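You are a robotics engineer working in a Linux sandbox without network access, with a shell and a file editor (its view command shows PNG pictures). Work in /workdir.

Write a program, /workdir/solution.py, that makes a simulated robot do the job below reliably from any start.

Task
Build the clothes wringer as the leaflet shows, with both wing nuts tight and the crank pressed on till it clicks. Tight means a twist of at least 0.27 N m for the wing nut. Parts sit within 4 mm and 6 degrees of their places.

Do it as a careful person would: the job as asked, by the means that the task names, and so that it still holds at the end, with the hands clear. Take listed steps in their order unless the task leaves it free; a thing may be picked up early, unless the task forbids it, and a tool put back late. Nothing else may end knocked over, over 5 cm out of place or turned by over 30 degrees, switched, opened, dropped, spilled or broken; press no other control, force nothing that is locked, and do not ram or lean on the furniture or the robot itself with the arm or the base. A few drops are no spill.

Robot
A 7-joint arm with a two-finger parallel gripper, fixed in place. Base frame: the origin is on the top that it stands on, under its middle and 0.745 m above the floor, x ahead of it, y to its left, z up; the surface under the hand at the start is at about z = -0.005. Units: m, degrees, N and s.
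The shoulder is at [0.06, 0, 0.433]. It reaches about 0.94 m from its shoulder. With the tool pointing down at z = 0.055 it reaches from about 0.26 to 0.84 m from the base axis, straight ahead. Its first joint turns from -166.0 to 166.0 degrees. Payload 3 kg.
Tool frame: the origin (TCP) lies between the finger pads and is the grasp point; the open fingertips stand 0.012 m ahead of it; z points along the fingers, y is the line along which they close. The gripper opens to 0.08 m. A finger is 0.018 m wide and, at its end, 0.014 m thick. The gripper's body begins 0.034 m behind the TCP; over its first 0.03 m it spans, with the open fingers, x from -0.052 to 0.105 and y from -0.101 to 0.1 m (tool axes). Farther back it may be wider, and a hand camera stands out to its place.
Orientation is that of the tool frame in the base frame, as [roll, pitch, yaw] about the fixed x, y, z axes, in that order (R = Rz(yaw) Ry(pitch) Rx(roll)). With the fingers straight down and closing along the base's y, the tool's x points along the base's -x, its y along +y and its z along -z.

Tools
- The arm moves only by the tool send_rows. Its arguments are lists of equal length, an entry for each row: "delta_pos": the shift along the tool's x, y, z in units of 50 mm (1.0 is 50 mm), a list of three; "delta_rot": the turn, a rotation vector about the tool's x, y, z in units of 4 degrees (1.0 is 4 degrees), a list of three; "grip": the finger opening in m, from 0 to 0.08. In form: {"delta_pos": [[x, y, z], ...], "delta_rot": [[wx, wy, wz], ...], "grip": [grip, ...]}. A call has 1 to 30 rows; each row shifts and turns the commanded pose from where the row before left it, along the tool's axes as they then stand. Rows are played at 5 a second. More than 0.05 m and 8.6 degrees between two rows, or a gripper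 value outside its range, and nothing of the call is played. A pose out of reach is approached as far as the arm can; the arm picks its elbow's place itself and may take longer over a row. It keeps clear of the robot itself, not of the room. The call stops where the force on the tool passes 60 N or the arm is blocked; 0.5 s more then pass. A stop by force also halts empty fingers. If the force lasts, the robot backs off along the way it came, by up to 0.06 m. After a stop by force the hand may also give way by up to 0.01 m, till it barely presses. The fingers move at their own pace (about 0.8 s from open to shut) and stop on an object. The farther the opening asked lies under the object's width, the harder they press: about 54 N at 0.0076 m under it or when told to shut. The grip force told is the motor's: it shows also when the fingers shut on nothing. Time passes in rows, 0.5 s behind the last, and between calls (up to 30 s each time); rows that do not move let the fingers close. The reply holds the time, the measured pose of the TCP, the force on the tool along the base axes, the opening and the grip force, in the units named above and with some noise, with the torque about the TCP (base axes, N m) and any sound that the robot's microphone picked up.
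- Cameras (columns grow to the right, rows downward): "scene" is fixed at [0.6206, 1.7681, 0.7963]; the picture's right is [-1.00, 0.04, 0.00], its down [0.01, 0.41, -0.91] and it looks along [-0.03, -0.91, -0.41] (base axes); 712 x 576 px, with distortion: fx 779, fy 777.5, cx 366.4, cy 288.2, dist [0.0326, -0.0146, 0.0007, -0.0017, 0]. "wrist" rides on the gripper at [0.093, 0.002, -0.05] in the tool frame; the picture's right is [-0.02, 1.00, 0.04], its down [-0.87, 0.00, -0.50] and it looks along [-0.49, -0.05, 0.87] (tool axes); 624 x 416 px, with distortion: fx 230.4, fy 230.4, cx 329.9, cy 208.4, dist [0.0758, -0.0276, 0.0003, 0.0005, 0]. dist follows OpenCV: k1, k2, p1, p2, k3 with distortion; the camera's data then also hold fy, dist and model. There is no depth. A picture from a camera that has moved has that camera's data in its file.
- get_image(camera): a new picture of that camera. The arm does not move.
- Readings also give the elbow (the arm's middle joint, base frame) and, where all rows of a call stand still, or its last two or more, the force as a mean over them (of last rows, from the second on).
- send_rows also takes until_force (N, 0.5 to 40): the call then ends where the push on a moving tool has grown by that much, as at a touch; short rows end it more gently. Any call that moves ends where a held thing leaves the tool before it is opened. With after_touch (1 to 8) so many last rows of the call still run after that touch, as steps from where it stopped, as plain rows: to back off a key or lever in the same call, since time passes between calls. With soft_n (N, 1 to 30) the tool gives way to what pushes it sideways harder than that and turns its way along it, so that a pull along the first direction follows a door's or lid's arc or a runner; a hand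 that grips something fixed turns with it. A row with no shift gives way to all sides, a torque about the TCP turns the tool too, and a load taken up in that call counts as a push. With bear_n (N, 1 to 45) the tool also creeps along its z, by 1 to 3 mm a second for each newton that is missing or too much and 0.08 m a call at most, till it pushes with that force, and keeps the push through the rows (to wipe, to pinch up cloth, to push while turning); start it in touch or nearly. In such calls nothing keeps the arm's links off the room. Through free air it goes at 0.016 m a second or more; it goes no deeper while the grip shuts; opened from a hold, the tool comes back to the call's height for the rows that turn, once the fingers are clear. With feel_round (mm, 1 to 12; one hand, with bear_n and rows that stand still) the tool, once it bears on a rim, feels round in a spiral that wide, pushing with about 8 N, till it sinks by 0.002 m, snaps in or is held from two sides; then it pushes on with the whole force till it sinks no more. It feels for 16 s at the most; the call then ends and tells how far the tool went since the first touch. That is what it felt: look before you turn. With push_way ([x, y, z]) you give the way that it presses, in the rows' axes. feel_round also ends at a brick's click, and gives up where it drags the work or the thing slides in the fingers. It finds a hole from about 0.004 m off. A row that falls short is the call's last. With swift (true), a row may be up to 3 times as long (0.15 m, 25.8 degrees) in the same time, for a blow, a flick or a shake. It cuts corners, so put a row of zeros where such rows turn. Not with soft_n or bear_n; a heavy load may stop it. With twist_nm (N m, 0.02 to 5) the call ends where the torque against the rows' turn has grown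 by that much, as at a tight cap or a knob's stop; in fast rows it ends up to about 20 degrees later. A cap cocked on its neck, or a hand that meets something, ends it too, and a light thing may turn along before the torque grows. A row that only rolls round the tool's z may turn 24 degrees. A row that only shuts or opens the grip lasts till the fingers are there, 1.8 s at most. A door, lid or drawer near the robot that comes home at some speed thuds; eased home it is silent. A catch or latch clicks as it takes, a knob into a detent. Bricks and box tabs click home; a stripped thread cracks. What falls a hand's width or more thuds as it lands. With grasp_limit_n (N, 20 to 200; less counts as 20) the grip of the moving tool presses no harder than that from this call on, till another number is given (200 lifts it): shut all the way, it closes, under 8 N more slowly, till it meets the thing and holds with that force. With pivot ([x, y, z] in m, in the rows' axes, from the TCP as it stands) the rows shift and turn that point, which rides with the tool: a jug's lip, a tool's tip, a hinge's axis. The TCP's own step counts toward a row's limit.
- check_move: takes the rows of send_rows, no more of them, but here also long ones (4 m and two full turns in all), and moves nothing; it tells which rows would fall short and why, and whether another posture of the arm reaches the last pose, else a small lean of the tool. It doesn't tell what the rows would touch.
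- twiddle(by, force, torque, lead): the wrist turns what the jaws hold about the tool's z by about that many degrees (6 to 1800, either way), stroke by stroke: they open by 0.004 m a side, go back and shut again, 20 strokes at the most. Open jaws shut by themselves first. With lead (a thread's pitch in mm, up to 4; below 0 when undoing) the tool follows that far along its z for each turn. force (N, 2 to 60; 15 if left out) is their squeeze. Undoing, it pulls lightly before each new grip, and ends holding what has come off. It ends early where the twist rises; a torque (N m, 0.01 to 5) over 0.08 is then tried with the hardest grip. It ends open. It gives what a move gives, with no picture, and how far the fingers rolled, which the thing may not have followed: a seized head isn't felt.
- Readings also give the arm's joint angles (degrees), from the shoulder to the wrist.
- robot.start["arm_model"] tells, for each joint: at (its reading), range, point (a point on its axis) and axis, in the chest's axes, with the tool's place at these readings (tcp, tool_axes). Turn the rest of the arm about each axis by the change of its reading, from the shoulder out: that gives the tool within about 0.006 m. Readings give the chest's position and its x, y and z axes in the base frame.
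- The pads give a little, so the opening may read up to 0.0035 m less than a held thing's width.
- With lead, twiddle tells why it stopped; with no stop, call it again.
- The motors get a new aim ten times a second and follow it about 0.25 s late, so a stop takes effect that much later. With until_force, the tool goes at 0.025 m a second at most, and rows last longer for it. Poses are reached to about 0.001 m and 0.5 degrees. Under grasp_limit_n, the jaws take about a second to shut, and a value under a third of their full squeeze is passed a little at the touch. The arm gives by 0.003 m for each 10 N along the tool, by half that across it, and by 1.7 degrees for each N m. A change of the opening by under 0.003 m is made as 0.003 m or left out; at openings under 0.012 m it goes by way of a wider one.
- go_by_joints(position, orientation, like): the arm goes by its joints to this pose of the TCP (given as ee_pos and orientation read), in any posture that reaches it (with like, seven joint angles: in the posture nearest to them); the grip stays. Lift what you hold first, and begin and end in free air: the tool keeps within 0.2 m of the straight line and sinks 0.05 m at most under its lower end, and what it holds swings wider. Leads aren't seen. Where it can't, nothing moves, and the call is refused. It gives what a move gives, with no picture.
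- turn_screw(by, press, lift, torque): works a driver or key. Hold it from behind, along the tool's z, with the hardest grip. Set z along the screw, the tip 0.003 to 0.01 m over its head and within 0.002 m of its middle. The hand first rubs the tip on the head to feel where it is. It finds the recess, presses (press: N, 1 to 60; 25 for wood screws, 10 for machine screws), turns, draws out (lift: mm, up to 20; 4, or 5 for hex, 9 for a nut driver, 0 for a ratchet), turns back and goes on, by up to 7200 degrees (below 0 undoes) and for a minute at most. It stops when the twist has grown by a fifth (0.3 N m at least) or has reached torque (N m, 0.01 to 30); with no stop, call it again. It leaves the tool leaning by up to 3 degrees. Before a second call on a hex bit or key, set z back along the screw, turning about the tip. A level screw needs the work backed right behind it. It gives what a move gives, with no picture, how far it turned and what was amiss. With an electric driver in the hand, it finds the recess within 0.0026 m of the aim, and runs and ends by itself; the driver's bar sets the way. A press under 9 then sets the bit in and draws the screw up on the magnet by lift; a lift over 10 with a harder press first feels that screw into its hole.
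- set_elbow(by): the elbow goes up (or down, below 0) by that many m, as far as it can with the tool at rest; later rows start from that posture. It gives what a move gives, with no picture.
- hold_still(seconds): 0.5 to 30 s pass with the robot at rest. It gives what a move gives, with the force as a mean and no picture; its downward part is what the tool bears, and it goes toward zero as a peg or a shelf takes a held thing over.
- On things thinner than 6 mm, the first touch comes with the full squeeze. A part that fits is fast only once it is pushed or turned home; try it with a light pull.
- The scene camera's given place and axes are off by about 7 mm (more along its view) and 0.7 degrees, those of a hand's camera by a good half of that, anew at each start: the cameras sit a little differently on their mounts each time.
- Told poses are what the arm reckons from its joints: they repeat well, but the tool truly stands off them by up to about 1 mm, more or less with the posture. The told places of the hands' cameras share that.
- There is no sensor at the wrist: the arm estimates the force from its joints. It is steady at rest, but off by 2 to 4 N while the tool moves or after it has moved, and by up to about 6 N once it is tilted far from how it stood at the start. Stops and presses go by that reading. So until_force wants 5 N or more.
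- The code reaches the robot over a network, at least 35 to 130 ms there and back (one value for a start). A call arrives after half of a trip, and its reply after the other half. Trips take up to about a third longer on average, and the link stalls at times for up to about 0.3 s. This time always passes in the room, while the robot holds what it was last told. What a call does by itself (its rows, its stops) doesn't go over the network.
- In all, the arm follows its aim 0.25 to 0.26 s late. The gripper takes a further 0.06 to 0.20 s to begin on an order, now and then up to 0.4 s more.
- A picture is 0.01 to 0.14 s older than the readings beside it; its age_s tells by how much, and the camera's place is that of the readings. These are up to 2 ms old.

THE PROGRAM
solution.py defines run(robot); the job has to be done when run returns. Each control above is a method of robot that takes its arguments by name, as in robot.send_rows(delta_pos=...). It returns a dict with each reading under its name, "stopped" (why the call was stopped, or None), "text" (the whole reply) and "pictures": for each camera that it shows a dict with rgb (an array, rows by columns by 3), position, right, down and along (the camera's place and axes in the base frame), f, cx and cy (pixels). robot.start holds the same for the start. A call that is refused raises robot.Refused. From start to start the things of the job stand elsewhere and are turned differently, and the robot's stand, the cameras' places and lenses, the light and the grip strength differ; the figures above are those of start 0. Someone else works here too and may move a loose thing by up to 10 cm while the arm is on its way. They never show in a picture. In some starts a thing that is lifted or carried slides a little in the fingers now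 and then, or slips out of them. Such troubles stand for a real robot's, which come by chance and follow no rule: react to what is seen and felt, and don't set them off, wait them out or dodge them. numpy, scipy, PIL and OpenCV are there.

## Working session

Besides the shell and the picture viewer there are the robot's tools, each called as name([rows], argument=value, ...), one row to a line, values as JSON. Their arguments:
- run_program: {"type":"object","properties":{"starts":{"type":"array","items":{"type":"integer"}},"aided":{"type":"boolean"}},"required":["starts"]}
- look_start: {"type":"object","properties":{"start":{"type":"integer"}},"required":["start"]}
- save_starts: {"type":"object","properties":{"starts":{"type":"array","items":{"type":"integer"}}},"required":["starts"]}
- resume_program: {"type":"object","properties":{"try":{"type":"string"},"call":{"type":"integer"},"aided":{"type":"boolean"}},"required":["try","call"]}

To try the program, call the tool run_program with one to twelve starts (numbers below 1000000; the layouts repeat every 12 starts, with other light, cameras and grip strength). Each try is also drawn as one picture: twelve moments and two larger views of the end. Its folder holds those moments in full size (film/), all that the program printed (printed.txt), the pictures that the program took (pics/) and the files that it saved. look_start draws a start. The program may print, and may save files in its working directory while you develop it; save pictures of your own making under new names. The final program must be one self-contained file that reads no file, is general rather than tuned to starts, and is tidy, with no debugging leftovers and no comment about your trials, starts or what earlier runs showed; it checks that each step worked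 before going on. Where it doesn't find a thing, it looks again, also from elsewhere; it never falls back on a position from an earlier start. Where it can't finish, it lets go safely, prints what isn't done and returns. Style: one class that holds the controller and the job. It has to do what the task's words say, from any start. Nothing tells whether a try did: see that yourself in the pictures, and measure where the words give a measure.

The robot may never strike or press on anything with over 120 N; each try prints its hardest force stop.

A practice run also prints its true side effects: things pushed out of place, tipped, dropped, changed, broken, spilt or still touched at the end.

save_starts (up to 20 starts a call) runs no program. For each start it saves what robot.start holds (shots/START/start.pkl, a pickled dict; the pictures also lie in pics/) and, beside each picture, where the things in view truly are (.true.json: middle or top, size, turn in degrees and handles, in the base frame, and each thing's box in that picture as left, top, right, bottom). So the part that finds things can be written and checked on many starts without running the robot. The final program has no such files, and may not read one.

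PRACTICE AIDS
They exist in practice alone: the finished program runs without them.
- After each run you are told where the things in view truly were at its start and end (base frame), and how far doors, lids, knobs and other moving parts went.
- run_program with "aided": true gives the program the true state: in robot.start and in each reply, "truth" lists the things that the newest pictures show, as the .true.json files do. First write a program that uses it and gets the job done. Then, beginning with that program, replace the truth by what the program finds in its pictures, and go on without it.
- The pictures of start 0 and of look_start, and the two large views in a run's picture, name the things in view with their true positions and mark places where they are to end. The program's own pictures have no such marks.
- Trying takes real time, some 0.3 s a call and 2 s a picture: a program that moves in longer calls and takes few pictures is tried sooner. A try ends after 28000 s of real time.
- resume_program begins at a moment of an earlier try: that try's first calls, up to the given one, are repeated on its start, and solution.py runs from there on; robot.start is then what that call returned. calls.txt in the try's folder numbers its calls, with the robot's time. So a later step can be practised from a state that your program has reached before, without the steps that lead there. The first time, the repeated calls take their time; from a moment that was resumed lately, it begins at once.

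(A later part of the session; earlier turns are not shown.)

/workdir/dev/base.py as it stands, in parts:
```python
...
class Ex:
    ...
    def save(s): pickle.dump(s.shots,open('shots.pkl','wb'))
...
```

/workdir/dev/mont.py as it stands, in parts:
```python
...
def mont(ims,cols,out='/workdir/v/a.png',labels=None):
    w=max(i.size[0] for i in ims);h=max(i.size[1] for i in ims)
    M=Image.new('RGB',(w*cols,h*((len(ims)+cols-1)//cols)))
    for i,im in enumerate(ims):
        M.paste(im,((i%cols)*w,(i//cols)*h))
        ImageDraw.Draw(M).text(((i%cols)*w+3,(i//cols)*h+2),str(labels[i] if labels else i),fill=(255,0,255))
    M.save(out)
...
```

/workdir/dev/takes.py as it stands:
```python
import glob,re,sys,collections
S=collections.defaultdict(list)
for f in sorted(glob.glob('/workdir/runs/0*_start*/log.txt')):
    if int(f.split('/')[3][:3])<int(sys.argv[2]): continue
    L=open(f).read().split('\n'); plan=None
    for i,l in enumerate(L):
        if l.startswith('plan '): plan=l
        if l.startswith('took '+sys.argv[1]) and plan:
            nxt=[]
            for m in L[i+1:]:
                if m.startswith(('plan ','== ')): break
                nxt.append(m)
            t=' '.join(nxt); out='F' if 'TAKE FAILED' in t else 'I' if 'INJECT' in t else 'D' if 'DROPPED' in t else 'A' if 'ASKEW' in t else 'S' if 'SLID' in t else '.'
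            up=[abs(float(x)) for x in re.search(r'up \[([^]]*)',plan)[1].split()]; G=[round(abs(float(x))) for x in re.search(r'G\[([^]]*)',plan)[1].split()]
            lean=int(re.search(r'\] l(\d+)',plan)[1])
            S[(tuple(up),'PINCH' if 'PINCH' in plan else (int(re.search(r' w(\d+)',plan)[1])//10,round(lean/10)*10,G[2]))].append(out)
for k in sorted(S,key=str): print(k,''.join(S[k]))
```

run_program(starts=[72,73,74,75,76,77,78,79,80,81,82,83])

```text
start 72: the program ran to its end; ended at 1315 s after 686 calls; force stops 0; side effects: none; picture: runs/045_start72/film.png
truly, at the start (base frame, m): drip pan middle [0.708, 0.144, 0.015], turned 120.0 degrees; drive roller middle [0.678, -0.04, 0.027], turned -55.0 degrees; top roller middle [0.73, -0.097, 0.027], turned -55.0 degrees; top bar middle [0.868, -0.186, 0.017], turned 43.0 degrees; feed shelf middle [0.58, 0.323, 0.016], turned -60.0 degrees; bearing fork middle [0.291, 0.291, 0.035], turned -57.0 degrees; pressure block middle [0.296, 0.202, 0.007], turned 33.0 degrees; coil spring middle [0.249, 0.446, 0.005], turned 77.0 degrees; cloth guide middle [0.535, 0.442, 0.016], turned 93.0 degrees; steel washer middle [0.375, 0.459, 0.014], turned -73.0 degrees; bearing fork middle [0.237, 0.334, 0.035], turned -123.0 degrees; pressure block middle [0.353, 0.33, 0.017], turned 44.0 degrees; coil spring middle [0.303, 0.425, 0.015], turned -110.0 degrees; cloth guide middle [0.415, 0.337, 0.016], turned 105.0 degrees; steel washer middle [0.439, 0.496, 0.014], turned -51.0 degrees; wringer crank middle [0.538, 0.262, 0.014], turned -54.0 degrees
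truly, at the end (base frame, m): drip pan middle [0.519, 0.088, 0.026], turned 125.0 degrees; drive roller middle [0.514, 0.094, 0.064], turned 35.0 degrees; top roller middle [0.521, 0.086, 0.101], turned 35.0 degrees; top bar middle [0.519, 0.088, 0.158], turned 125.0 degrees; feed shelf middle [0.561, 0.118, 0.074], turned -55.0 degrees; bearing fork middle [0.46, 0.172, 0.077], turned 125.0 degrees; pressure block middle [0.578, 0.003, 0.12], turned 125.0 degrees; cloth guide middle [0.6, 0.063, 0.09], turned 111.0 degrees; steel washer middle [0.561, -0.009, 0.157], turned -168.0 degrees; bearing fork middle [0.578, 0.003, 0.077], turned 125.0 degrees; pressure block middle [0.46, 0.172, 0.12], turned -55.0 degrees; coil spring middle [0.578, 0.003, 0.133], turned 156.0 degrees; cloth guide middle [0.524, 0.173, 0.09], turned 101.0 degrees; steel washer middle [0.477, 0.185, 0.157], turned -133.0 degrees; wringer crank middle [0.432, 0.213, 0.046], turned 26.0 degrees; wing nut middle [0.56, -0.009, 0.169], turned 130.0 degrees
The wringer is built: both wing nuts are tight and the crank has clicked on.

start 73: the program ran to its end; ended at 1223 s after 637 calls; force stops 0; side effects: none; picture: runs/045_start73/film.png
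truly, at the start (base frame, m): drip pan middle [0.791, 0.096, 0.017], turned 123.0 degrees; drive roller middle [0.809, -0.142, 0.029], turned -49.0 degrees; top roller middle [0.753, -0.093, 0.029], turned -49.0 degrees; top bar middle [0.884, -0.198, 0.028], turned -148.0 degrees; feed shelf middle [0.609, 0.25, 0.019], turned -68.0 degrees; bearing fork middle [0.351, 0.233, 0.036], turned -90.0 degrees; pressure block middle [0.437, 0.164, 0.019], turned 44.0 degrees; coil spring middle [0.346, 0.379, 0.008], turned 106.0 degrees; cloth guide middle [0.483, 0.279, 0.018], turned 167.0 degrees; steel washer middle [0.41, 0.352, 0.016], turned 131.0 degrees; bearing fork middle [0.57, 0.385, 0.027], turned 77.0 degrees; pressure block middle [0.46, 0.231, 0.019], turned 0.0 degrees; coil spring middle [0.326, 0.418, 0.008], turned 64.0 degrees; cloth guide middle [0.636, 0.316, 0.007], turned 118.0 degrees; steel washer middle [0.461, 0.401, 0.016], turned -35.0 degrees; wringer crank middle [0.566, 0.184, 0.016], turned 18.0 degrees
truly, at the end (base frame, m): drip pan middle [0.586, 0.014, 0.028], turned -49.0 degrees; drive roller middle [0.58, 0.02, 0.064], turned 41.0 degrees; top roller middle [0.586, 0.012, 0.101], turned 41.0 degrees; top bar middle [0.585, 0.015, 0.156], turned -49.0 degrees; feed shelf middle [0.624, 0.047, 0.074], turned -49.0 degrees; bearing fork middle [0.651, -0.061, 0.077], turned -49.0 degrees; pressure block middle [0.651, -0.061, 0.119], turned 131.0 degrees; coil spring middle [0.651, -0.06, 0.132], turned 101.0 degrees; cloth guide middle [0.581, 0.096, 0.089], turned 177.0 degrees; steel washer middle [0.636, -0.074, 0.155], turned 35.0 degrees; bearing fork middle [0.519, 0.089, 0.077], turned 131.0 degrees; pressure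 block middle [0.519, 0.089, 0.119], turned -49.0 degrees; coil spring middle [0.519, 0.089, 0.132], turned 40.0 degrees; cloth guide middle [0.666, -0.002, 0.089], turned 49.0 degrees; steel washer middle [0.534, 0.103, 0.155], turned 56.0 degrees; wringer crank middle [0.487, 0.125, 0.047], turned -138.0 degrees
The wringer is built: both wing nuts are tight and the crank has clicked on.

start 74: the program ran to its end; ended at 1340 s after 695 calls; force stops 0; side effects: none; picture: runs/045_start74/film.png
truly, at the start (base frame, m): drip pan middle [0.697, 0.041, 0.012], turned -57.0 degrees; drive roller middle [0.723, -0.204, 0.024], turned -57.0 degrees; top roller middle [0.673, -0.144, 0.024], turned -57.0 degrees; top bar middle [0.782, -0.351, 0.012], turned 33.0 degrees; feed shelf middle [0.583, 0.218, 0.013], turned -57.0 degrees; bearing fork middle [0.453, 0.283, 0.032], turned 17.0 degrees; pressure block middle [0.392, 0.217, 0.014], turned 90.0 degrees; coil spring middle [0.342, 0.333, 0.012], turned -67.0 degrees; cloth guide middle [0.44, 0.184, 0.013], turned -38.0 degrees; steel washer middle [0.383, 0.368, 0.01], turned -39.0 degrees; bearing fork middle [0.206, 0.231, 0.022], turned -103.0 degrees; pressure block middle [0.308, 0.199, 0.014], turned 63.0 degrees; coil spring middle [0.283, 0.316, 0.012], turned -168.0 degrees; cloth guide middle [0.532, 0.359, 0.013], turned -2.0 degrees; steel washer middle [0.45, 0.412, 0.01], turned 147.0 degrees; wringer crank middle [0.632, 0.269, 0.006], turned 116.0 degrees
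truly, at the end (base frame, m): drip pan middle [0.517, -0.008, 0.023], turned -57.0 degrees; drive roller middle [0.512, -0.002, 0.061], turned 33.0 degrees; top roller middle [0.519, -0.01, 0.099], turned -147.0 degrees; top bar middle [0.517, -0.008, 0.157], turned 123.0 degrees; feed shelf middle [0.561, 0.02, 0.071], turned -57.0 degrees; bearing fork middle [0.461, 0.079, 0.074], turned 123.0 degrees; pressure block middle [0.461, 0.079, 0.117], turned 123.0 degrees; coil spring middle [0.461, 0.08, 0.131], turned -82.0 degrees; cloth guide middle [0.597, -0.036, 0.087], turned -63.0 degrees; steel washer middle [0.555, -0.107, 0.155], turned -125.0 degrees; bearing fork middle [0.573, -0.097, 0.074], turned 123.0 degrees; pressure block middle [0.573, -0.096, 0.117], turned 123.0 degrees; coil spring middle [0.574, -0.096, 0.131], turned 174.0 degrees; cloth guide middle [0.525, 0.077, 0.087], turned 7.0 degrees; steel washer middle [0.479, 0.092, 0.155], turned 57.0 degrees; wringer crank middle [0.434, 0.121, 0.043], turned 32.0 degrees
The wringer is built: both wing nuts are tight and the crank has clicked on.

start 75: the program ran to its end; ended at 1466 s after 743 calls; force stops 0; side effects: none; picture: runs/045_start75/film.png
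truly, at the start (base frame, m): drip pan middle [0.624, 0.22, 0.011], turned -44.0 degrees; drive roller middle [0.71, -0.005, 0.024], turned 137.0 degrees; top roller middle [0.647, 0.04, 0.024], turned 137.0 degrees; top bar middle [0.867, -0.047, 0.015], turned -124.0 degrees; feed shelf middle [0.469, 0.383, 0.013], turned -32.0 degrees; bearing fork middle [0.328, 0.324, 0.031], turned 83.0 degrees; pressure block middle [0.227, 0.255, 0.013], turned 176.0 degrees; coil spring middle [0.179, 0.469, 0.001], turned -172.0 degrees; cloth guide middle [0.151, 0.296, 0.012], turned -6.0 degrees; steel washer middle [0.24, 0.461, 0.01], turned -51.0 degrees; bearing fork middle [0.303, 0.265, 0.031], turned -58.0 degrees; pressure block middle [0.369, 0.376, 0.013], turned 48.0 degrees; coil spring middle [0.131, 0.454, 0.001], turned 1.0 degrees; cloth guide middle [0.166, 0.341, 0.012], turned 123.0 degrees; steel washer middle [0.297, 0.52, 0.01], turned -59.0 degrees; wringer crank middle [0.464, 0.293, 0.01], turned 54.0 degrees
truly, at the end (base frame, m): drip pan middle [0.461, 0.132, 0.023], turned -43.0 degrees; drive roller middle [0.456, 0.138, 0.06], turned 47.0 degrees; top roller middle [0.464, 0.131, 0.098], turned 47.0 degrees; top bar middle [0.462, 0.133, 0.156], turned -43.0 degrees; feed shelf middle [0.497, 0.171, 0.07], turned -43.0 degrees; bearing fork middle [0.386, 0.203, 0.074], turned -43.0 degrees; pressure block middle [0.538, 0.061, 0.117], turned 137.0 degrees; coil spring middle [0.386, 0.202, 0.13], turned 153.0 degrees; cloth guide middle [0.448, 0.217, 0.086], turned -58.0 degrees; steel washer middle [0.524, 0.046, 0.154], turned -146.0 degrees; bearing fork middle [0.539, 0.061, 0.074], turned 137.0 degrees; pressure block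 middle [0.385, 0.202, 0.117], turned -43.0 degrees; coil spring middle [0.539, 0.062, 0.13], turned -39.0 degrees; cloth guide middle [0.547, 0.125, 0.086], turned 70.0 degrees; steel washer middle [0.4, 0.219, 0.154], turned -95.0 degrees; wringer crank middle [0.348, 0.237, 0.042], turned -132.0 degrees
The wringer is built: both wing nuts are tight and the crank has clicked on.

start 76: the program ran to its end; ended at 1456 s after 731 calls; force stops 0; side effects: none; picture: runs/045_start76/film.png
truly, at the start (base frame, m): drip pan middle [0.624, 0.358, 0.011], turned -34.0 degrees; drive roller middle [0.744, 0.156, 0.024], turned -35.0 degrees; top roller middle [0.673, 0.193, 0.024], turned -35.0 degrees; top bar middle [0.866, 0.081, 0.017], turned 63.0 degrees; feed shelf middle [0.424, 0.504, 0.013], turned 148.0 degrees; bearing fork middle [0.19, 0.342, 0.032], turned -45.0 degrees; pressure block middle [0.314, 0.453, 0.013], turned 85.0 degrees; coil spring middle [0.126, 0.531, 0.001], turned 87.0 degrees; cloth guide middle [0.328, 0.509, 0.012], turned 125.0 degrees; steel washer middle [0.203, 0.573, 0.01], turned 146.0 degrees; bearing fork middle [0.201, 0.417, 0.032], turned 38.0 degrees; pressure block middle [0.374, 0.608, 0.013], turned -74.0 degrees; coil spring middle [0.174, 0.527, 0.011], turned -114.0 degrees; cloth guide middle [0.241, 0.392, 0.012], turned 71.0 degrees; steel washer middle [0.249, 0.641, 0.01], turned 143.0 degrees; wringer crank middle [0.388, 0.459, 0.034], turned 145.0 degrees
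truly, at the end (base frame, m): drip pan middle [0.472, 0.263, 0.023], turned -35.0 degrees; drive roller middle [0.465, 0.266, 0.062], turned 55.0 degrees; top roller middle [0.472, 0.26, 0.101], turned 55.0 degrees; top bar middle [0.472, 0.261, 0.16], turned 145.0 degrees; feed shelf middle [0.503, 0.306, 0.072], turned 145.0 degrees; bearing fork middle [0.56, 0.199, 0.076], turned -35.0 degrees; pressure block middle [0.56, 0.2, 0.12], turned -35.0 degrees; coil spring middle [0.56, 0.2, 0.134], turned 6.0 degrees; cloth guide middle [0.56, 0.266, 0.089], turned 92.0 degrees; steel washer middle [0.547, 0.182, 0.159], turned -87.0 degrees; bearing fork middle [0.383, 0.323, 0.076], turned 145.0 degrees; pressure block middle [0.384, 0.323, 0.12], turned 145.0 degrees; coil spring middle [0.385, 0.323, 0.134], turned -145.0 degrees; cloth guide middle [0.446, 0.346, 0.089], turned 65.0 degrees; steel washer middle [0.397, 0.341, 0.159], turned -134.0 degrees; wringer crank middle [0.342, 0.352, 0.043], turned -123.0 degrees
The wringer is built: both wing nuts are tight and the crank has clicked on.

start 77: the program ran to its end; ended at 1199 s after 613 calls; force stops 0; side effects: none; picture: runs/045_start77/film.png
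truly, at the start (base frame, m): drip pan middle [0.746, 0.126, 0.016], turned -56.0 degrees; drive roller middle [0.788, -0.122, 0.028], turned -52.0 degrees; top roller middle [0.734, -0.067, 0.028], turned 128.0 degrees; top bar middle [0.805, -0.209, 0.027], turned 47.0 degrees; feed shelf middle [0.618, 0.288, 0.017], turned 144.0 degrees; bearing fork middle [0.497, 0.283, 0.035], turned 16.0 degrees; pressure block middle [0.405, 0.2, 0.018], turned 76.0 degrees; coil spring middle [0.305, 0.45, 0.007], turned 22.0 degrees; cloth guide middle [0.498, 0.374, 0.017], turned 35.0 degrees; steel washer middle [0.418, 0.404, 0.015], turned 113.0 degrees; bearing fork middle [0.417, 0.319, 0.035], turned -66.0 degrees; pressure block middle [0.576, 0.386, 0.018], turned 170.0 degrees; coil spring middle [0.333, 0.408, 0.007], turned -94.0 degrees; cloth guide middle [0.332, 0.23, 0.017], turned 146.0 degrees; steel washer middle [0.474, 0.453, 0.015], turned -47.0 degrees; wringer crank middle [0.595, 0.225, 0.015], turned 151.0 degrees
truly, at the end (base frame, m): drip pan middle [0.572, 0.05, 0.027], turned 128.0 degrees; drive roller middle [0.566, 0.055, 0.064], turned 38.0 degrees; top roller middle [0.573, 0.048, 0.101], turned 38.0 degrees; top bar middle [0.572, 0.049, 0.157], turned 128.0 degrees; feed shelf middle [0.612, 0.08, 0.074], turned 128.0 degrees; bearing fork middle [0.509, 0.128, 0.077], turned 128.0 degrees; pressure block middle [0.634, -0.031, 0.119], turned 128.0 degrees; coil spring middle [0.509, 0.129, 0.132], turned 1.0 degrees; cloth guide middle [0.571, 0.132, 0.089], turned 31.0 degrees; steel washer middle [0.618, -0.043, 0.155], turned -165.0 degrees; bearing fork middle [0.635, -0.031, 0.077], turned -52.0 degrees; pressure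 block middle [0.509, 0.128, 0.119], turned 128.0 degrees; cloth guide middle [0.652, 0.029, 0.089], turned 150.0 degrees; steel washer middle [0.525, 0.142, 0.155], turned 40.0 degrees; wringer crank middle [0.478, 0.166, 0.046], turned -140.0 degrees; wing nut middle [0.618, -0.044, 0.167], turned -152.0 degrees
The wringer is built: both wing nuts are tight and the crank has clicked on.

start 78: the program ran to its end; ended at 1467 s after 731 calls; force stops 0; side effects: none; picture: runs/045_start78/film.png
truly, at the start (base frame, m): drip pan middle [0.614, 0.277, 0.019], turned -30.0 degrees; drive roller middle [0.741, 0.07, 0.032], turned -33.0 degrees; top roller middle [0.671, 0.105, 0.032], turned -33.0 degrees; top bar middle [0.821, -0.039, 0.029], turned -105.0 degrees; feed shelf middle [0.421, 0.393, 0.021], turned -32.0 degrees; bearing fork middle [0.272, 0.286, 0.039], turned 98.0 degrees; pressure block middle [0.331, 0.556, 0.016], turned 179.0 degrees; coil spring middle [0.127, 0.451, 0.009], turned 1.0 degrees; cloth guide middle [0.205, 0.344, 0.02], turned 125.0 degrees; steel washer middle [0.203, 0.466, 0.018], turned -11.0 degrees; bearing fork middle [0.3, 0.332, 0.039], turned 71.0 degrees; pressure block middle [0.204, 0.238, 0.021], turned -110.0 degrees; coil spring middle [0.067, 0.343, 0.009], turned 157.0 degrees; cloth guide middle [0.29, 0.478, 0.02], turned 31.0 degrees; steel washer middle [0.241, 0.529, 0.018], turned 147.0 degrees; wringer crank middle [0.179, 0.546, 0.013], turned -171.0 degrees
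truly, at the end (base frame, m): drip pan middle [0.471, 0.166, 0.031], turned -33.0 degrees; drive roller middle [0.464, 0.17, 0.069], turned 56.0 degrees; top roller middle [0.473, 0.165, 0.107], turned -124.0 degrees; top bar middle [0.471, 0.167, 0.166], turned -33.0 degrees; feed shelf middle [0.5, 0.211, 0.079], turned -33.0 degrees; bearing fork middle [0.559, 0.108, 0.082], turned 147.0 degrees; pressure block middle [0.382, 0.225, 0.126], turned 146.0 degrees; coil spring middle [0.382, 0.225, 0.14], turned -40.0 degrees; cloth guide middle [0.443, 0.25, 0.095], turned 118.0 degrees; steel washer middle [0.393, 0.243, 0.164], turned -39.0 degrees; bearing fork middle [0.383, 0.224, 0.082], turned 147.0 degrees; pressure block middle [0.559, 0.108, 0.126], turned 147.0 degrees; cloth guide middle [0.557, 0.173, 0.095], turned 17.0 degrees; wringer crank middle [0.341, 0.252, 0.051], turned 56.0 degrees; wing nut middle [0.394, 0.243, 0.176], turned 99.0 degrees; wing nut middle [0.546, 0.09, 0.176], turned 102.0 degrees
The wringer is built: both wing nuts are tight and the crank has clicked on.

start 79: the program ran to its end; ended at 1474 s after 741 calls; force stops 0; side effects: none; picture: runs/045_start79/film.png
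truly, at the start (base frame, m): drip pan middle [0.501, -0.464, 0.017], turned -94.0 degrees; drive roller middle [0.365, -0.639, 0.029], turned 81.0 degrees; top roller middle [0.368, -0.564, 0.029], turned 81.0 degrees; top bar middle [0.279, -0.807, 0.018], turned 40.0 degrees; feed shelf middle [0.526, -0.255, 0.019], turned -98.0 degrees; bearing fork middle [0.255, -0.093, 0.01], turned -159.0 degrees; pressure block middle [0.438, -0.126, 0.019], turned 131.0 degrees; coil spring middle [0.399, 0.035, 0.008], turned -90.0 degrees; cloth guide middle [0.295, -0.139, 0.018], turned 64.0 degrees; steel washer middle [0.491, -0.02, 0.016], turned -113.0 degrees; bearing fork middle [0.33, -0.135, 0.037], turned 111.0 degrees; pressure block middle [0.43, -0.051, 0.019], turned -6.0 degrees; coil spring middle [0.479, 0.057, 0.008], turned -19.0 degrees; cloth guide middle [0.373, 0.013, 0.018], turned -91.0 degrees; steel washer middle [0.562, -0.031, 0.016], turned 75.0 degrees; wringer crank middle [0.604, -0.245, 0.012], turned 79.0 degrees
truly, at the end (base frame, m): drip pan middle [0.344, -0.368, 0.028], turned -100.0 degrees; drive roller middle [0.345, -0.36, 0.065], turned -9.0 degrees; top roller middle [0.343, -0.369, 0.101], turned -9.0 degrees; top bar middle [0.345, -0.368, 0.156], turned -99.0 degrees; feed shelf middle [0.394, -0.375, 0.074], turned -99.0 degrees; bearing fork middle [0.328, -0.466, 0.077], turned -99.0 degrees; pressure block middle [0.36, -0.269, 0.119], turned -99.0 degrees; coil spring middle [0.328, -0.466, 0.132], turned -104.0 degrees; cloth guide middle [0.383, -0.439, 0.089], turned 43.0 degrees; steel washer middle [0.308, -0.462, 0.155], turned 160.0 degrees; bearing fork middle [0.36, -0.269, 0.077], turned 81.0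 degrees; pressure block middle [0.328, -0.465, 0.119], turned 81.0 degrees; coil spring middle [0.36, -0.269, 0.132], turned -34.0 degrees; cloth guide middle [0.404, -0.312, 0.089], turned -105.0 degrees; steel washer middle [0.381, -0.272, 0.155], turned 52.0 degrees; wringer crank middle [0.367, -0.222, 0.047], turned 171.0 degrees
The wringer is built: both wing nuts are tight and the crank has clicked on.

start 80: the program ran to its end; ended at 1435 s after 761 calls; force stops 0; side effects: none; picture: runs/045_start80/film.png
truly, at the start (base frame, m): drip pan middle [0.71, 0.178, 0.014], turned 134.0 degrees; drive roller middle [0.755, -0.067, 0.026], turned 130.0 degrees; top roller middle [0.699, -0.015, 0.026], turned 130.0 degrees; top bar middle [0.901, -0.091, 0.022], turned 25.0 degrees; feed shelf middle [0.587, 0.323, 0.015], turned 129.0 degrees; bearing fork middle [0.284, 0.328, 0.033], turned -8.0 degrees; pressure block middle [0.322, 0.22, 0.015], turned -176.0 degrees; coil spring middle [0.327, 0.418, 0.014], turned -29.0 degrees; cloth guide middle [0.567, 0.42, 0.005], turned 69.0 degrees; steel washer middle [0.364, 0.445, 0.012], turned 130.0 degrees; bearing fork middle [0.383, 0.259, 0.033], turned 106.0 degrees; pressure block middle [0.444, 0.339, 0.015], turned 156.0 degrees; coil spring middle [0.266, 0.469, 0.004], turned 166.0 degrees; cloth guide middle [0.432, 0.444, 0.015], turned -35.0 degrees; steel washer middle [0.417, 0.493, 0.012], turned -40.0 degrees; wringer crank middle [0.506, 0.298, 0.035], turned 130.0 degrees
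truly, at the end (base frame, m): drip pan middle [0.532, 0.098, 0.025], turned -50.0 degrees; drive roller middle [0.527, 0.103, 0.061], turned 40.0 degrees; top roller middle [0.533, 0.097, 0.098], turned -140.0 degrees; top bar middle [0.532, 0.098, 0.154], turned 129.0 degrees; feed shelf middle [0.572, 0.13, 0.071], turned 130.0 degrees; bearing fork middle [0.467, 0.176, 0.074], turned 130.0 degrees; pressure block middle [0.596, 0.02, 0.116], turned 130.0 degrees; coil spring middle [0.596, 0.02, 0.129], turned -47.0 degrees; cloth guide middle [0.53, 0.181, 0.087], turned 67.0 degrees; steel washer middle [0.581, 0.006, 0.153], turned -132.0 degrees; bearing fork middle [0.596, 0.02, 0.074], turned -50.0 degrees; pressure block middle [0.467, 0.176, 0.116], turned 130.0 degrees; coil spring middle [0.467, 0.176, 0.129], turned 147.0 degrees; cloth guide middle [0.613, 0.079, 0.087], turned -56.0 degrees; steel washer middle [0.483, 0.188, 0.153], turned 62.0 degrees; wringer crank middle [0.436, 0.212, 0.044], turned 36.0 degrees
The wringer is built: both wing nuts are tight and the crank has clicked on.

start 81: the program ran to its end; ended at 1214 s after 642 calls; force stops 0; side effects: none; picture: runs/045_start81/film.png
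truly, at the start (base frame, m): drip pan middle [0.636, 0.405, 0.02], turned -33.0 degrees; drive roller middle [0.759, 0.176, 0.033], turned -33.0 degrees; top roller middle [0.686, 0.211, 0.033], turned 147.0 degrees; top bar middle [0.877, 0.069, 0.024], turned -69.0 degrees; feed shelf middle [0.446, 0.498, 0.022], turned -36.0 degrees; bearing fork middle [0.279, 0.471, 0.04], turned 154.0 degrees; pressure block middle [0.335, 0.427, 0.022], turned -93.0 degrees; coil spring middle [0.151, 0.484, 0.02], turned 63.0 degrees; cloth guide middle [0.355, 0.654, 0.011], turned 150.0 degrees; steel washer middle [0.211, 0.56, 0.019], turned 147.0 degrees; bearing fork middle [0.121, 0.403, 0.04], turned -83.0 degrees; pressure block middle [0.227, 0.365, 0.022], turned -29.0 degrees; coil spring middle [0.163, 0.513, 0.02], turned -41.0 degrees; cloth guide middle [0.293, 0.365, 0.021], turned -175.0 degrees; steel washer middle [0.248, 0.624, 0.019], turned 169.0 degrees; wringer crank middle [0.398, 0.459, 0.042], turned 147.0 degrees
truly, at the end (base frame, m): drip pan middle [0.489, 0.269, 0.032], turned 147.0 degrees; drive roller middle [0.481, 0.273, 0.07], turned 58.0 degrees; top roller middle [0.488, 0.267, 0.108], turned -122.0 degrees; top bar middle [0.488, 0.268, 0.166], turned -33.0 degrees; feed shelf middle [0.516, 0.314, 0.08], turned -33.0 degrees; bearing fork middle [0.398, 0.325, 0.083], turned -33.0 degrees; pressure block middle [0.398, 0.325, 0.127], turned -33.0 degrees; coil spring middle [0.399, 0.326, 0.14], turned -127.0 degrees; cloth guide middle [0.459, 0.35, 0.096], turned 13.0 degrees; steel washer middle [0.565, 0.194, 0.165], turned -112.0 degrees; bearing fork middle [0.576, 0.213, 0.083], turned -33.0 degrees; pressure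 block middle [0.576, 0.213, 0.127], turned -33.0 degrees; coil spring middle [0.576, 0.213, 0.14], turned -81.0 degrees; cloth guide middle [0.574, 0.277, 0.096], turned 135.0 degrees; steel washer middle [0.41, 0.344, 0.165], turned -25.0 degrees; wringer crank middle [0.356, 0.352, 0.051], turned 57.0 degrees
The wringer is built: both wing nuts are tight and the crank has clicked on.

start 82: the program ran to its end; ended at 1333 s after 666 calls; force stops 0; side effects: none; picture: runs/045_start82/film.png
truly, at the start (base frame, m): drip pan middle [0.685, 0.152, 0.014], turned -45.0 degrees; drive roller middle [0.748, -0.071, 0.026], turned -47.0 degrees; top roller middle [0.69, -0.021, 0.026], turned -47.0 degrees; top bar middle [0.834, -0.202, 0.019], turned 167.0 degrees; feed shelf middle [0.54, 0.324, 0.015], turned -47.0 degrees; bearing fork middle [0.465, 0.44, 0.033], turned 76.0 degrees; pressure block middle [0.37, 0.404, 0.015], turned -70.0 degrees; coil spring middle [0.148, 0.377, 0.004], turned 17.0 degrees; cloth guide middle [0.423, 0.387, 0.014], turned 53.0 degrees; steel washer middle [0.324, 0.424, 0.012], turned -55.0 degrees; bearing fork middle [0.211, 0.285, 0.033], turned -50.0 degrees; pressure block middle [0.317, 0.301, 0.015], turned -151.0 degrees; coil spring middle [0.243, 0.468, 0.004], turned -148.0 degrees; cloth guide middle [0.402, 0.321, 0.014], turned 97.0 degrees; steel washer middle [0.38, 0.473, 0.012], turned 153.0 degrees; wringer crank middle [0.487, 0.253, 0.012], turned 60.0 degrees
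truly, at the end (base frame, m): drip pan middle [0.516, 0.085, 0.025], turned -48.0 degrees; drive roller middle [0.511, 0.089, 0.062], turned 43.0 degrees; top roller middle [0.517, 0.082, 0.099], turned 42.0 degrees; top bar middle [0.517, 0.083, 0.155], turned -48.0 degrees; feed shelf middle [0.555, 0.118, 0.072], turned -47.0 degrees; bearing fork middle [0.448, 0.158, 0.075], turned -47.0 degrees; pressure block middle [0.448, 0.158, 0.117], turned 133.0 degrees; coil spring middle [0.587, 0.008, 0.13], turned -14.0 degrees; cloth guide middle [0.51, 0.167, 0.087], turned 48.0 degrees; steel washer middle [0.57, -0.006, 0.154], turned -162.0 degrees; bearing fork middle [0.586, 0.007, 0.075], turned -47.0 degrees; pressure block middle [0.586, 0.008, 0.117], turned 133.0 degrees; coil spring middle [0.447, 0.158, 0.13], turned -176.0 degrees; cloth guide middle [0.599, 0.07, 0.087], turned 95.0 degrees; steel washer middle [0.462, 0.172, 0.154], turned -117.0 degrees; wringer crank middle [0.414, 0.194, 0.044], turned 41.0 degrees
The wringer is built: both wing nuts are tight and the crank has clicked on.

start 83: the program ran to its end; ended at 2220 s after 1162 calls; force stops 0; side effects: none; picture: runs/045_start83/film.png
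truly, at the start (base frame, m): drip pan middle [0.691, 0.351, 0.017], turned -18.0 degrees; drive roller middle [0.796, 0.12, 0.029], turned -35.0 degrees; top roller middle [0.728, 0.155, 0.029], turned -35.0 degrees; top bar middle [0.887, 0.004, 0.022], turned -134.0 degrees; feed shelf middle [0.504, 0.447, 0.019], turned -40.0 degrees; bearing fork middle [0.322, 0.477, 0.037], turned 162.0 degrees; pressure block middle [0.201, 0.31, 0.013], turned -89.0 degrees; coil spring middle [0.223, 0.502, 0.008], turned 10.0 degrees; cloth guide middle [0.337, 0.313, 0.018], turned 137.0 degrees; steel washer middle [0.285, 0.513, 0.016], turned 156.0 degrees; bearing fork middle [0.358, 0.402, 0.037], turned -73.0 degrees; pressure block middle [0.45, 0.576, 0.01], turned -88.0 degrees; coil spring middle [0.187, 0.523, 0.008], turned -81.0 degrees; cloth guide middle [0.388, 0.449, 0.018], turned 70.0 degrees; steel washer middle [0.324, 0.577, 0.016], turned 151.0 degrees; wringer crank middle [0.554, 0.484, 0.013], turned -23.0 degrees
truly, at the end (base frame, m): drip pan middle [0.537, 0.22, 0.028], turned 145.0 degrees; drive roller middle [0.53, 0.225, 0.065], turned 55.0 degrees; top roller middle [0.537, 0.22, 0.102], turned -125.0 degrees; top bar middle [0.537, 0.22, 0.159], turned 145.0 degrees; feed shelf middle [0.566, 0.262, 0.075], turned -35.0 degrees; bearing fork middle [0.454, 0.278, 0.078], turned -35.0 degrees; pressure block middle [0.621, 0.161, 0.12], turned -35.0 degrees; coil spring middle [0.62, 0.162, 0.134], turned -69.0 degrees; cloth guide middle [0.621, 0.225, 0.091], turned 99.0 degrees; steel washer middle [0.609, 0.144, 0.157], turned 63.0 degrees; bearing fork middle [0.621, 0.161, 0.078], turned -35.0 degrees; pressure block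 middle [0.454, 0.278, 0.12], turned 145.0 degrees; coil spring middle [0.454, 0.278, 0.134], turned -28.0 degrees; cloth guide middle [0.512, 0.299, 0.091], turned 78.0 degrees; steel washer middle [0.465, 0.295, 0.157], turned -110.0 degrees; wringer crank middle [0.413, 0.306, 0.048], turned -124.0 degrees
The wringer is built: both wing nuts are tight and the crank has clicked on.
```

```bash
cd /workdir && cp solution.py bak/solution_045.py && cp -r src bak/src_045 && ls runs/045_start72 runs/045_start72/film; ls runs/045_start72/pics | tail -4; python -c "
from PIL import Image
import glob
for f in sorted(glob.glob('runs/045_start72/film/*.png'))[-3:]+['runs/045_start72/film.png']: print(f,Image.open(f).size)"; tail -5 runs/045_start72/calls.txt
```

```text
runs/045_start72:
calls.txt
film
film.png
pics
printed.txt
solution.py

runs/045_start72/film:
00_0s.png
01_36s.png
02_104s.png
03_157s.png
04_225s.png
05_313s.png
06_442s.png
07_606s.png
08_830s.png
09_970s.png
10_1135s.png
11_1315s.png
732_wrist.json
732_wrist.png
741_wrist.json
741_wrist.png
runs/045_start72/film/09_970s.png (640, 400)
runs/045_start72/film/10_1135s.png (640, 400)
runs/045_start72/film/11_1315s.png (640, 400)
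runs/045_start72/film.png (1280, 1000)
682 1305.3 s send_rows
683 1306.5 s send_rows
684 1309.2 s send_rows
685 1309.2 s get_image
686 1315.3 s send_rows
```

View /workdir/runs/045_start83/film.png

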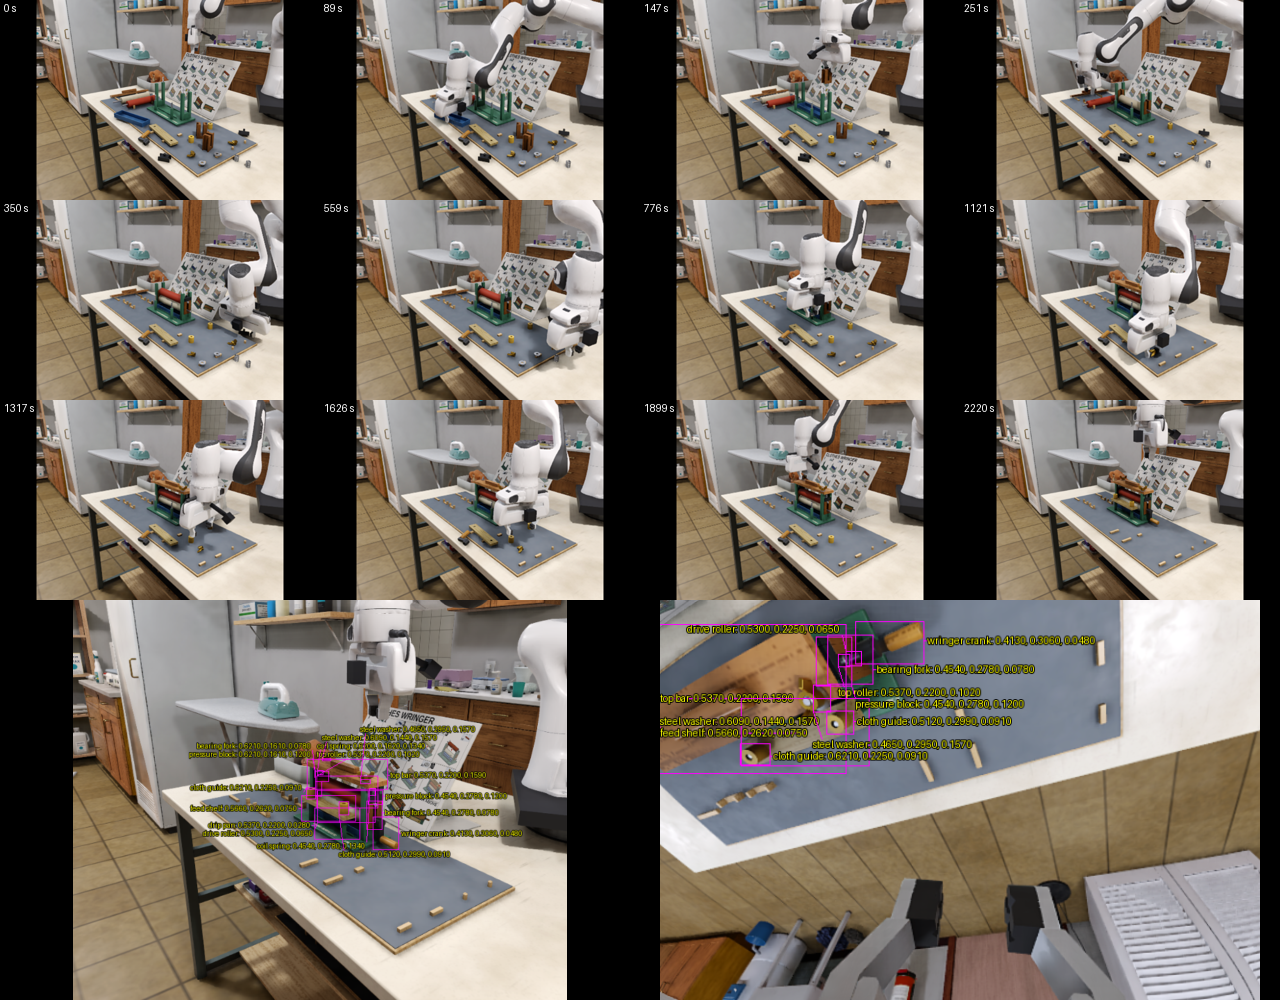

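```bash
cd /workdir && cat dev/mont.py; cat > dev/fp.py <<'E'
"""fp.py RUN t0 t1 [most]: pictures of a final-build run between two times"""
import sys,glob,json,numpy as np
from PIL import Image,ImageDraw
run,t0,t1=sys.argv[1],float(sys.argv[2]),float(sys.argv[3]); most=int(sys.argv[4]) if len(sys.argv)>4 else 24
C=[l.split() for l in open(f'/workdir/runs/{run}/calls.txt') if 'get_image' in l]
P=sorted(glob.glob(f'/workdir/runs/{run}/pics/*wrist.png'),key=lambda f:int(f.split('/')[-1].split('_')[0]))
print(len(C),len(P)); P=P[len(P)-len(C):]
S=[(c,p) for c,p in zip(C,P) if t0<=float(c[1])<=t1]; print(len(S)); S=S[:most]
W=Image.new('RGB',(312*5,208*((len(S)+4)//5)))
for i,(c,p) in enumerate(S):
    im=Image.open(p).rotate(180).resize((312,208),Image.LANCZOS); ImageDraw.Draw(im).text((2,2),f'{c[0]} {c[1]}s '+p.split('/')[-1][:4],fill=(255,0,0)); W.paste(im,(312*(i%5),208*(i//5)))
W.save('/workdir/v/a.png')
E
python dev/fp.py 045_start83 1080 1800 25
```

```text
import sys,pickle
from PIL import Image, ImageDraw
def mont(ims,cols,out='/workdir/v/a.png',labels=None):
    w=max(i.size[0] for i in ims);h=max(i.size[1] for i in ims)
    M=Image.new('RGB',(w*cols,h*((len(ims)+cols-1)//cols)))
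    for i,im in enumerate(ims):
        M.paste(im,((i%cols)*w,(i//cols)*h))
        ImageDraw.Draw(M).text(((i%cols)*w+3,(i//cols)*h+2),str(labels[i] if labels else i),fill=(255,0,255))
    M.save(out)
if __name__=='__main__':
    S=pickle.load(open(f'runs/{sys.argv[1]}/shots.pkl','rb'))
    idx=list(eval(sys.argv[2]))
    mont([Image.fromarray(S[i]['pic']['rgb']).rotate(180 if S[i]['cam']=='wrist' else 0) for i in idx],int(sys.argv[3]),labels=idx)
238 239
102
```

View /workdir/v/a.png

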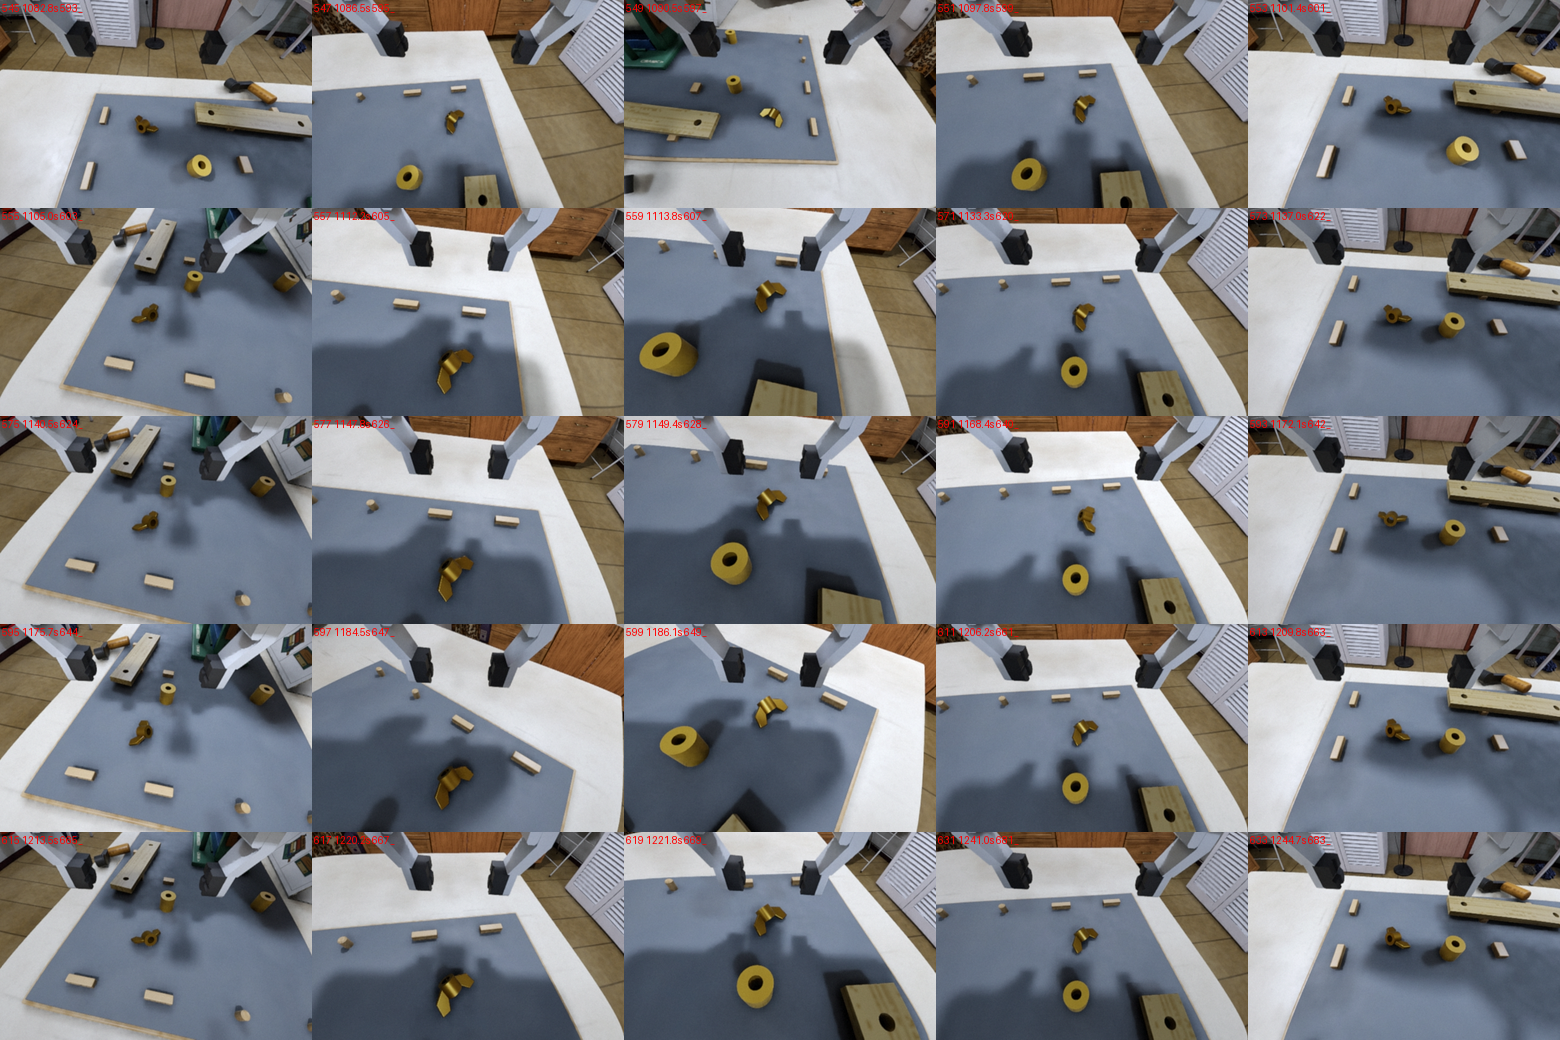

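```bash
cd /workdir && awk '$2>1080 && $2<1800 {printf "%s", ($3=="get_image"?"P":($3=="hold_still"?"H":"."))} END{print ""}' runs/045_start83/calls.txt; for k in 72 73 74 75 76 77 78 79 80 81 82 83; do echo -n "$k:$(grep -c hold_still runs/045_start$k/calls.txt)/$(grep -c get_image runs/045_start$k/calls.txt) "; done; cat runs/045_start83/pics/$(ls runs/045_start83/pics | grep json | tail -1)
```

```text
.....................................................................................................................................................................................................................................................................................................................................................................................................................
72:0/112 73:0/117 74:1/124 75:2/142 76:4/127 77:0/112 78:1/131 79:0/138 80:0/117 81:1/109 82:1/124 83:3/238 {"position": [0.3896, 0.4195, 0.1079], "right": [-0.8566, -0.5121, -0.063], "down": [-0.4526, 0.687, 0.5685], "along": [-0.2478, 0.5154, -0.8203], "f": 258.3, "cx": 313.5, "cy": 211.9, "fy": 258.7, "dist": [0.0452, -0.0319, -0.0009, 0.0004, 0], "model": "radial", "age_s": 0.038}
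```

```bash
cd /workdir && python dev/takes.py nut 42 | cut -c1-170 | grep -v "up \[ *-\?0\.[0-9]\? *-\?0\.[0-9]\? *1" | tail -50; awk '$2>1040 && $2<1800 {printf "%s", ($4=="get_image"?"P":($4=="hold_still"?"H":"."))} END{print ""}' runs/045_start83/calls.txt; cat dev/run_x.py; python dev/fp.py 045_start83 1500 1800 40
```

```text
((0.0, 0.0, 1.0), (1, 0, 14)) .................S..........D.I
((0.0, 0.0, 1.0), (1, 10, 14)) ..D....
((0.0, 0.0, 1.0), (3, 0, 21)) ...
((0.0, 0.0, 1.0), (3, 10, 21)) .
((0.0, 0.0, 1.0), (3, 20, 21)) ..
((0.0, 0.8, 0.5), 'PINCH') .D
((0.0, 0.8, 0.6), 'PINCH') .
((0.0, 1.0, 0.0), 'PINCH') .I
((0.0, 1.0, 0.0), (3, 20, 16)) D
((0.0, 1.0, 0.0), (3, 40, 16)) .
((0.0, 1.0, 0.0), (3, 40, 18)) .
((0.0, 1.0, 0.2), 'PINCH') I
((0.0, 1.0, 0.3), 'PINCH') .
((0.3, 0.9, 0.0), 'PINCH') ....A.....I.
((0.3, 0.9, 0.0), (3, 0, 18)) ...
((0.3, 0.9, 0.0), (3, 0, 19)) ..
((0.3, 0.9, 0.0), (3, 20, 15)) .DD
((0.3, 0.9, 0.0), (3, 20, 16)) F....
((0.3, 0.9, 0.0), (3, 20, 20)) FF...F...
((0.3, 0.9, 0.0), (3, 20, 21)) ..FF..
((0.3, 0.9, 0.0), (3, 20, 22)) F..
((0.3, 0.9, 0.0), (3, 40, 20)) .............I.
((0.3, 0.9, 0.0), (3, 40, 21)) .D.....
((0.3, 0.9, 0.0), (3, 50, 20)) .
((0.3, 0.9, 0.0), (3, 50, 21)) .
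...........P.P.P.......H.P.P.P.P.P.P.P.P.P...........P.P.P.P.P...........P.P.P.P.P...........P.P.P.P.P...........P.P.P.P.P...........P.P.P.P.P...........P.P.P.P.P...........P.P.P.P.P...........P.P.P.P.P...........P.P.P.P.P...........P.P.P.P.P...........P.P.P.P.P...........P.P.P.P.P...........P.P.P.P.P...........P.P.P.P.P...........P.P.P.P.P...........P.P.P.P.P...........P.P.P.P.P...........P.P.P.P..P........P....P.P.........P..
def run(robot):
    b, label = restore(robot)
    b.note(b.robot.hold_still(seconds=0.5)); b.aim, b.grip = b.tool, b.opening
    b.lose_fallen(b.loose(b.kinds['shelf'])[0])
    for n, seat in enumerate(b.steps):
        if not seat.done:
            checkpoint(b, n); seat.done = b.fit(seat)
            if not seat.done: print('FAILED', n); break
    b.withdraw()
238 239
40
```

```bash
cd /workdir && cat > dev/e1.py <<'E'
from L import *
run='045_start83'
C=[l.split() for l in open(f'/workdir/runs/{run}/calls.txt') if 'get_image' in l]
P=sorted(glob.glob(f'/workdir/runs/{run}/pics/*wrist.png'),key=lambda f:int(f.split('/')[-1].split('_')[0]))[1:]
ims=[];lab=[]
for i,(c,p) in enumerate(zip(C,P)):
    if 1040<float(c[1])<1800 and i+1<len(C) and int(C[i+1][0])-int(c[0])>6:
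        j=json.load(open(p[:-3]+'json')); ims.append(Image.open(p).rotate(180).crop((200,60,440,260))); lab.append(f"{c[1]} {j['along'][2]:.2f} z{j['position'][2]:.3f}")
mont(ims,6,labels=lab)
E
cd dev; python e1.py; cd ..; grep -h -B8 "TAKE FAILED" runs/044_*/log.txt | grep -B6 -A2 "took nut" | grep -v "^--" | cut -c1-150 | head -40
```

```text
(no output)
```

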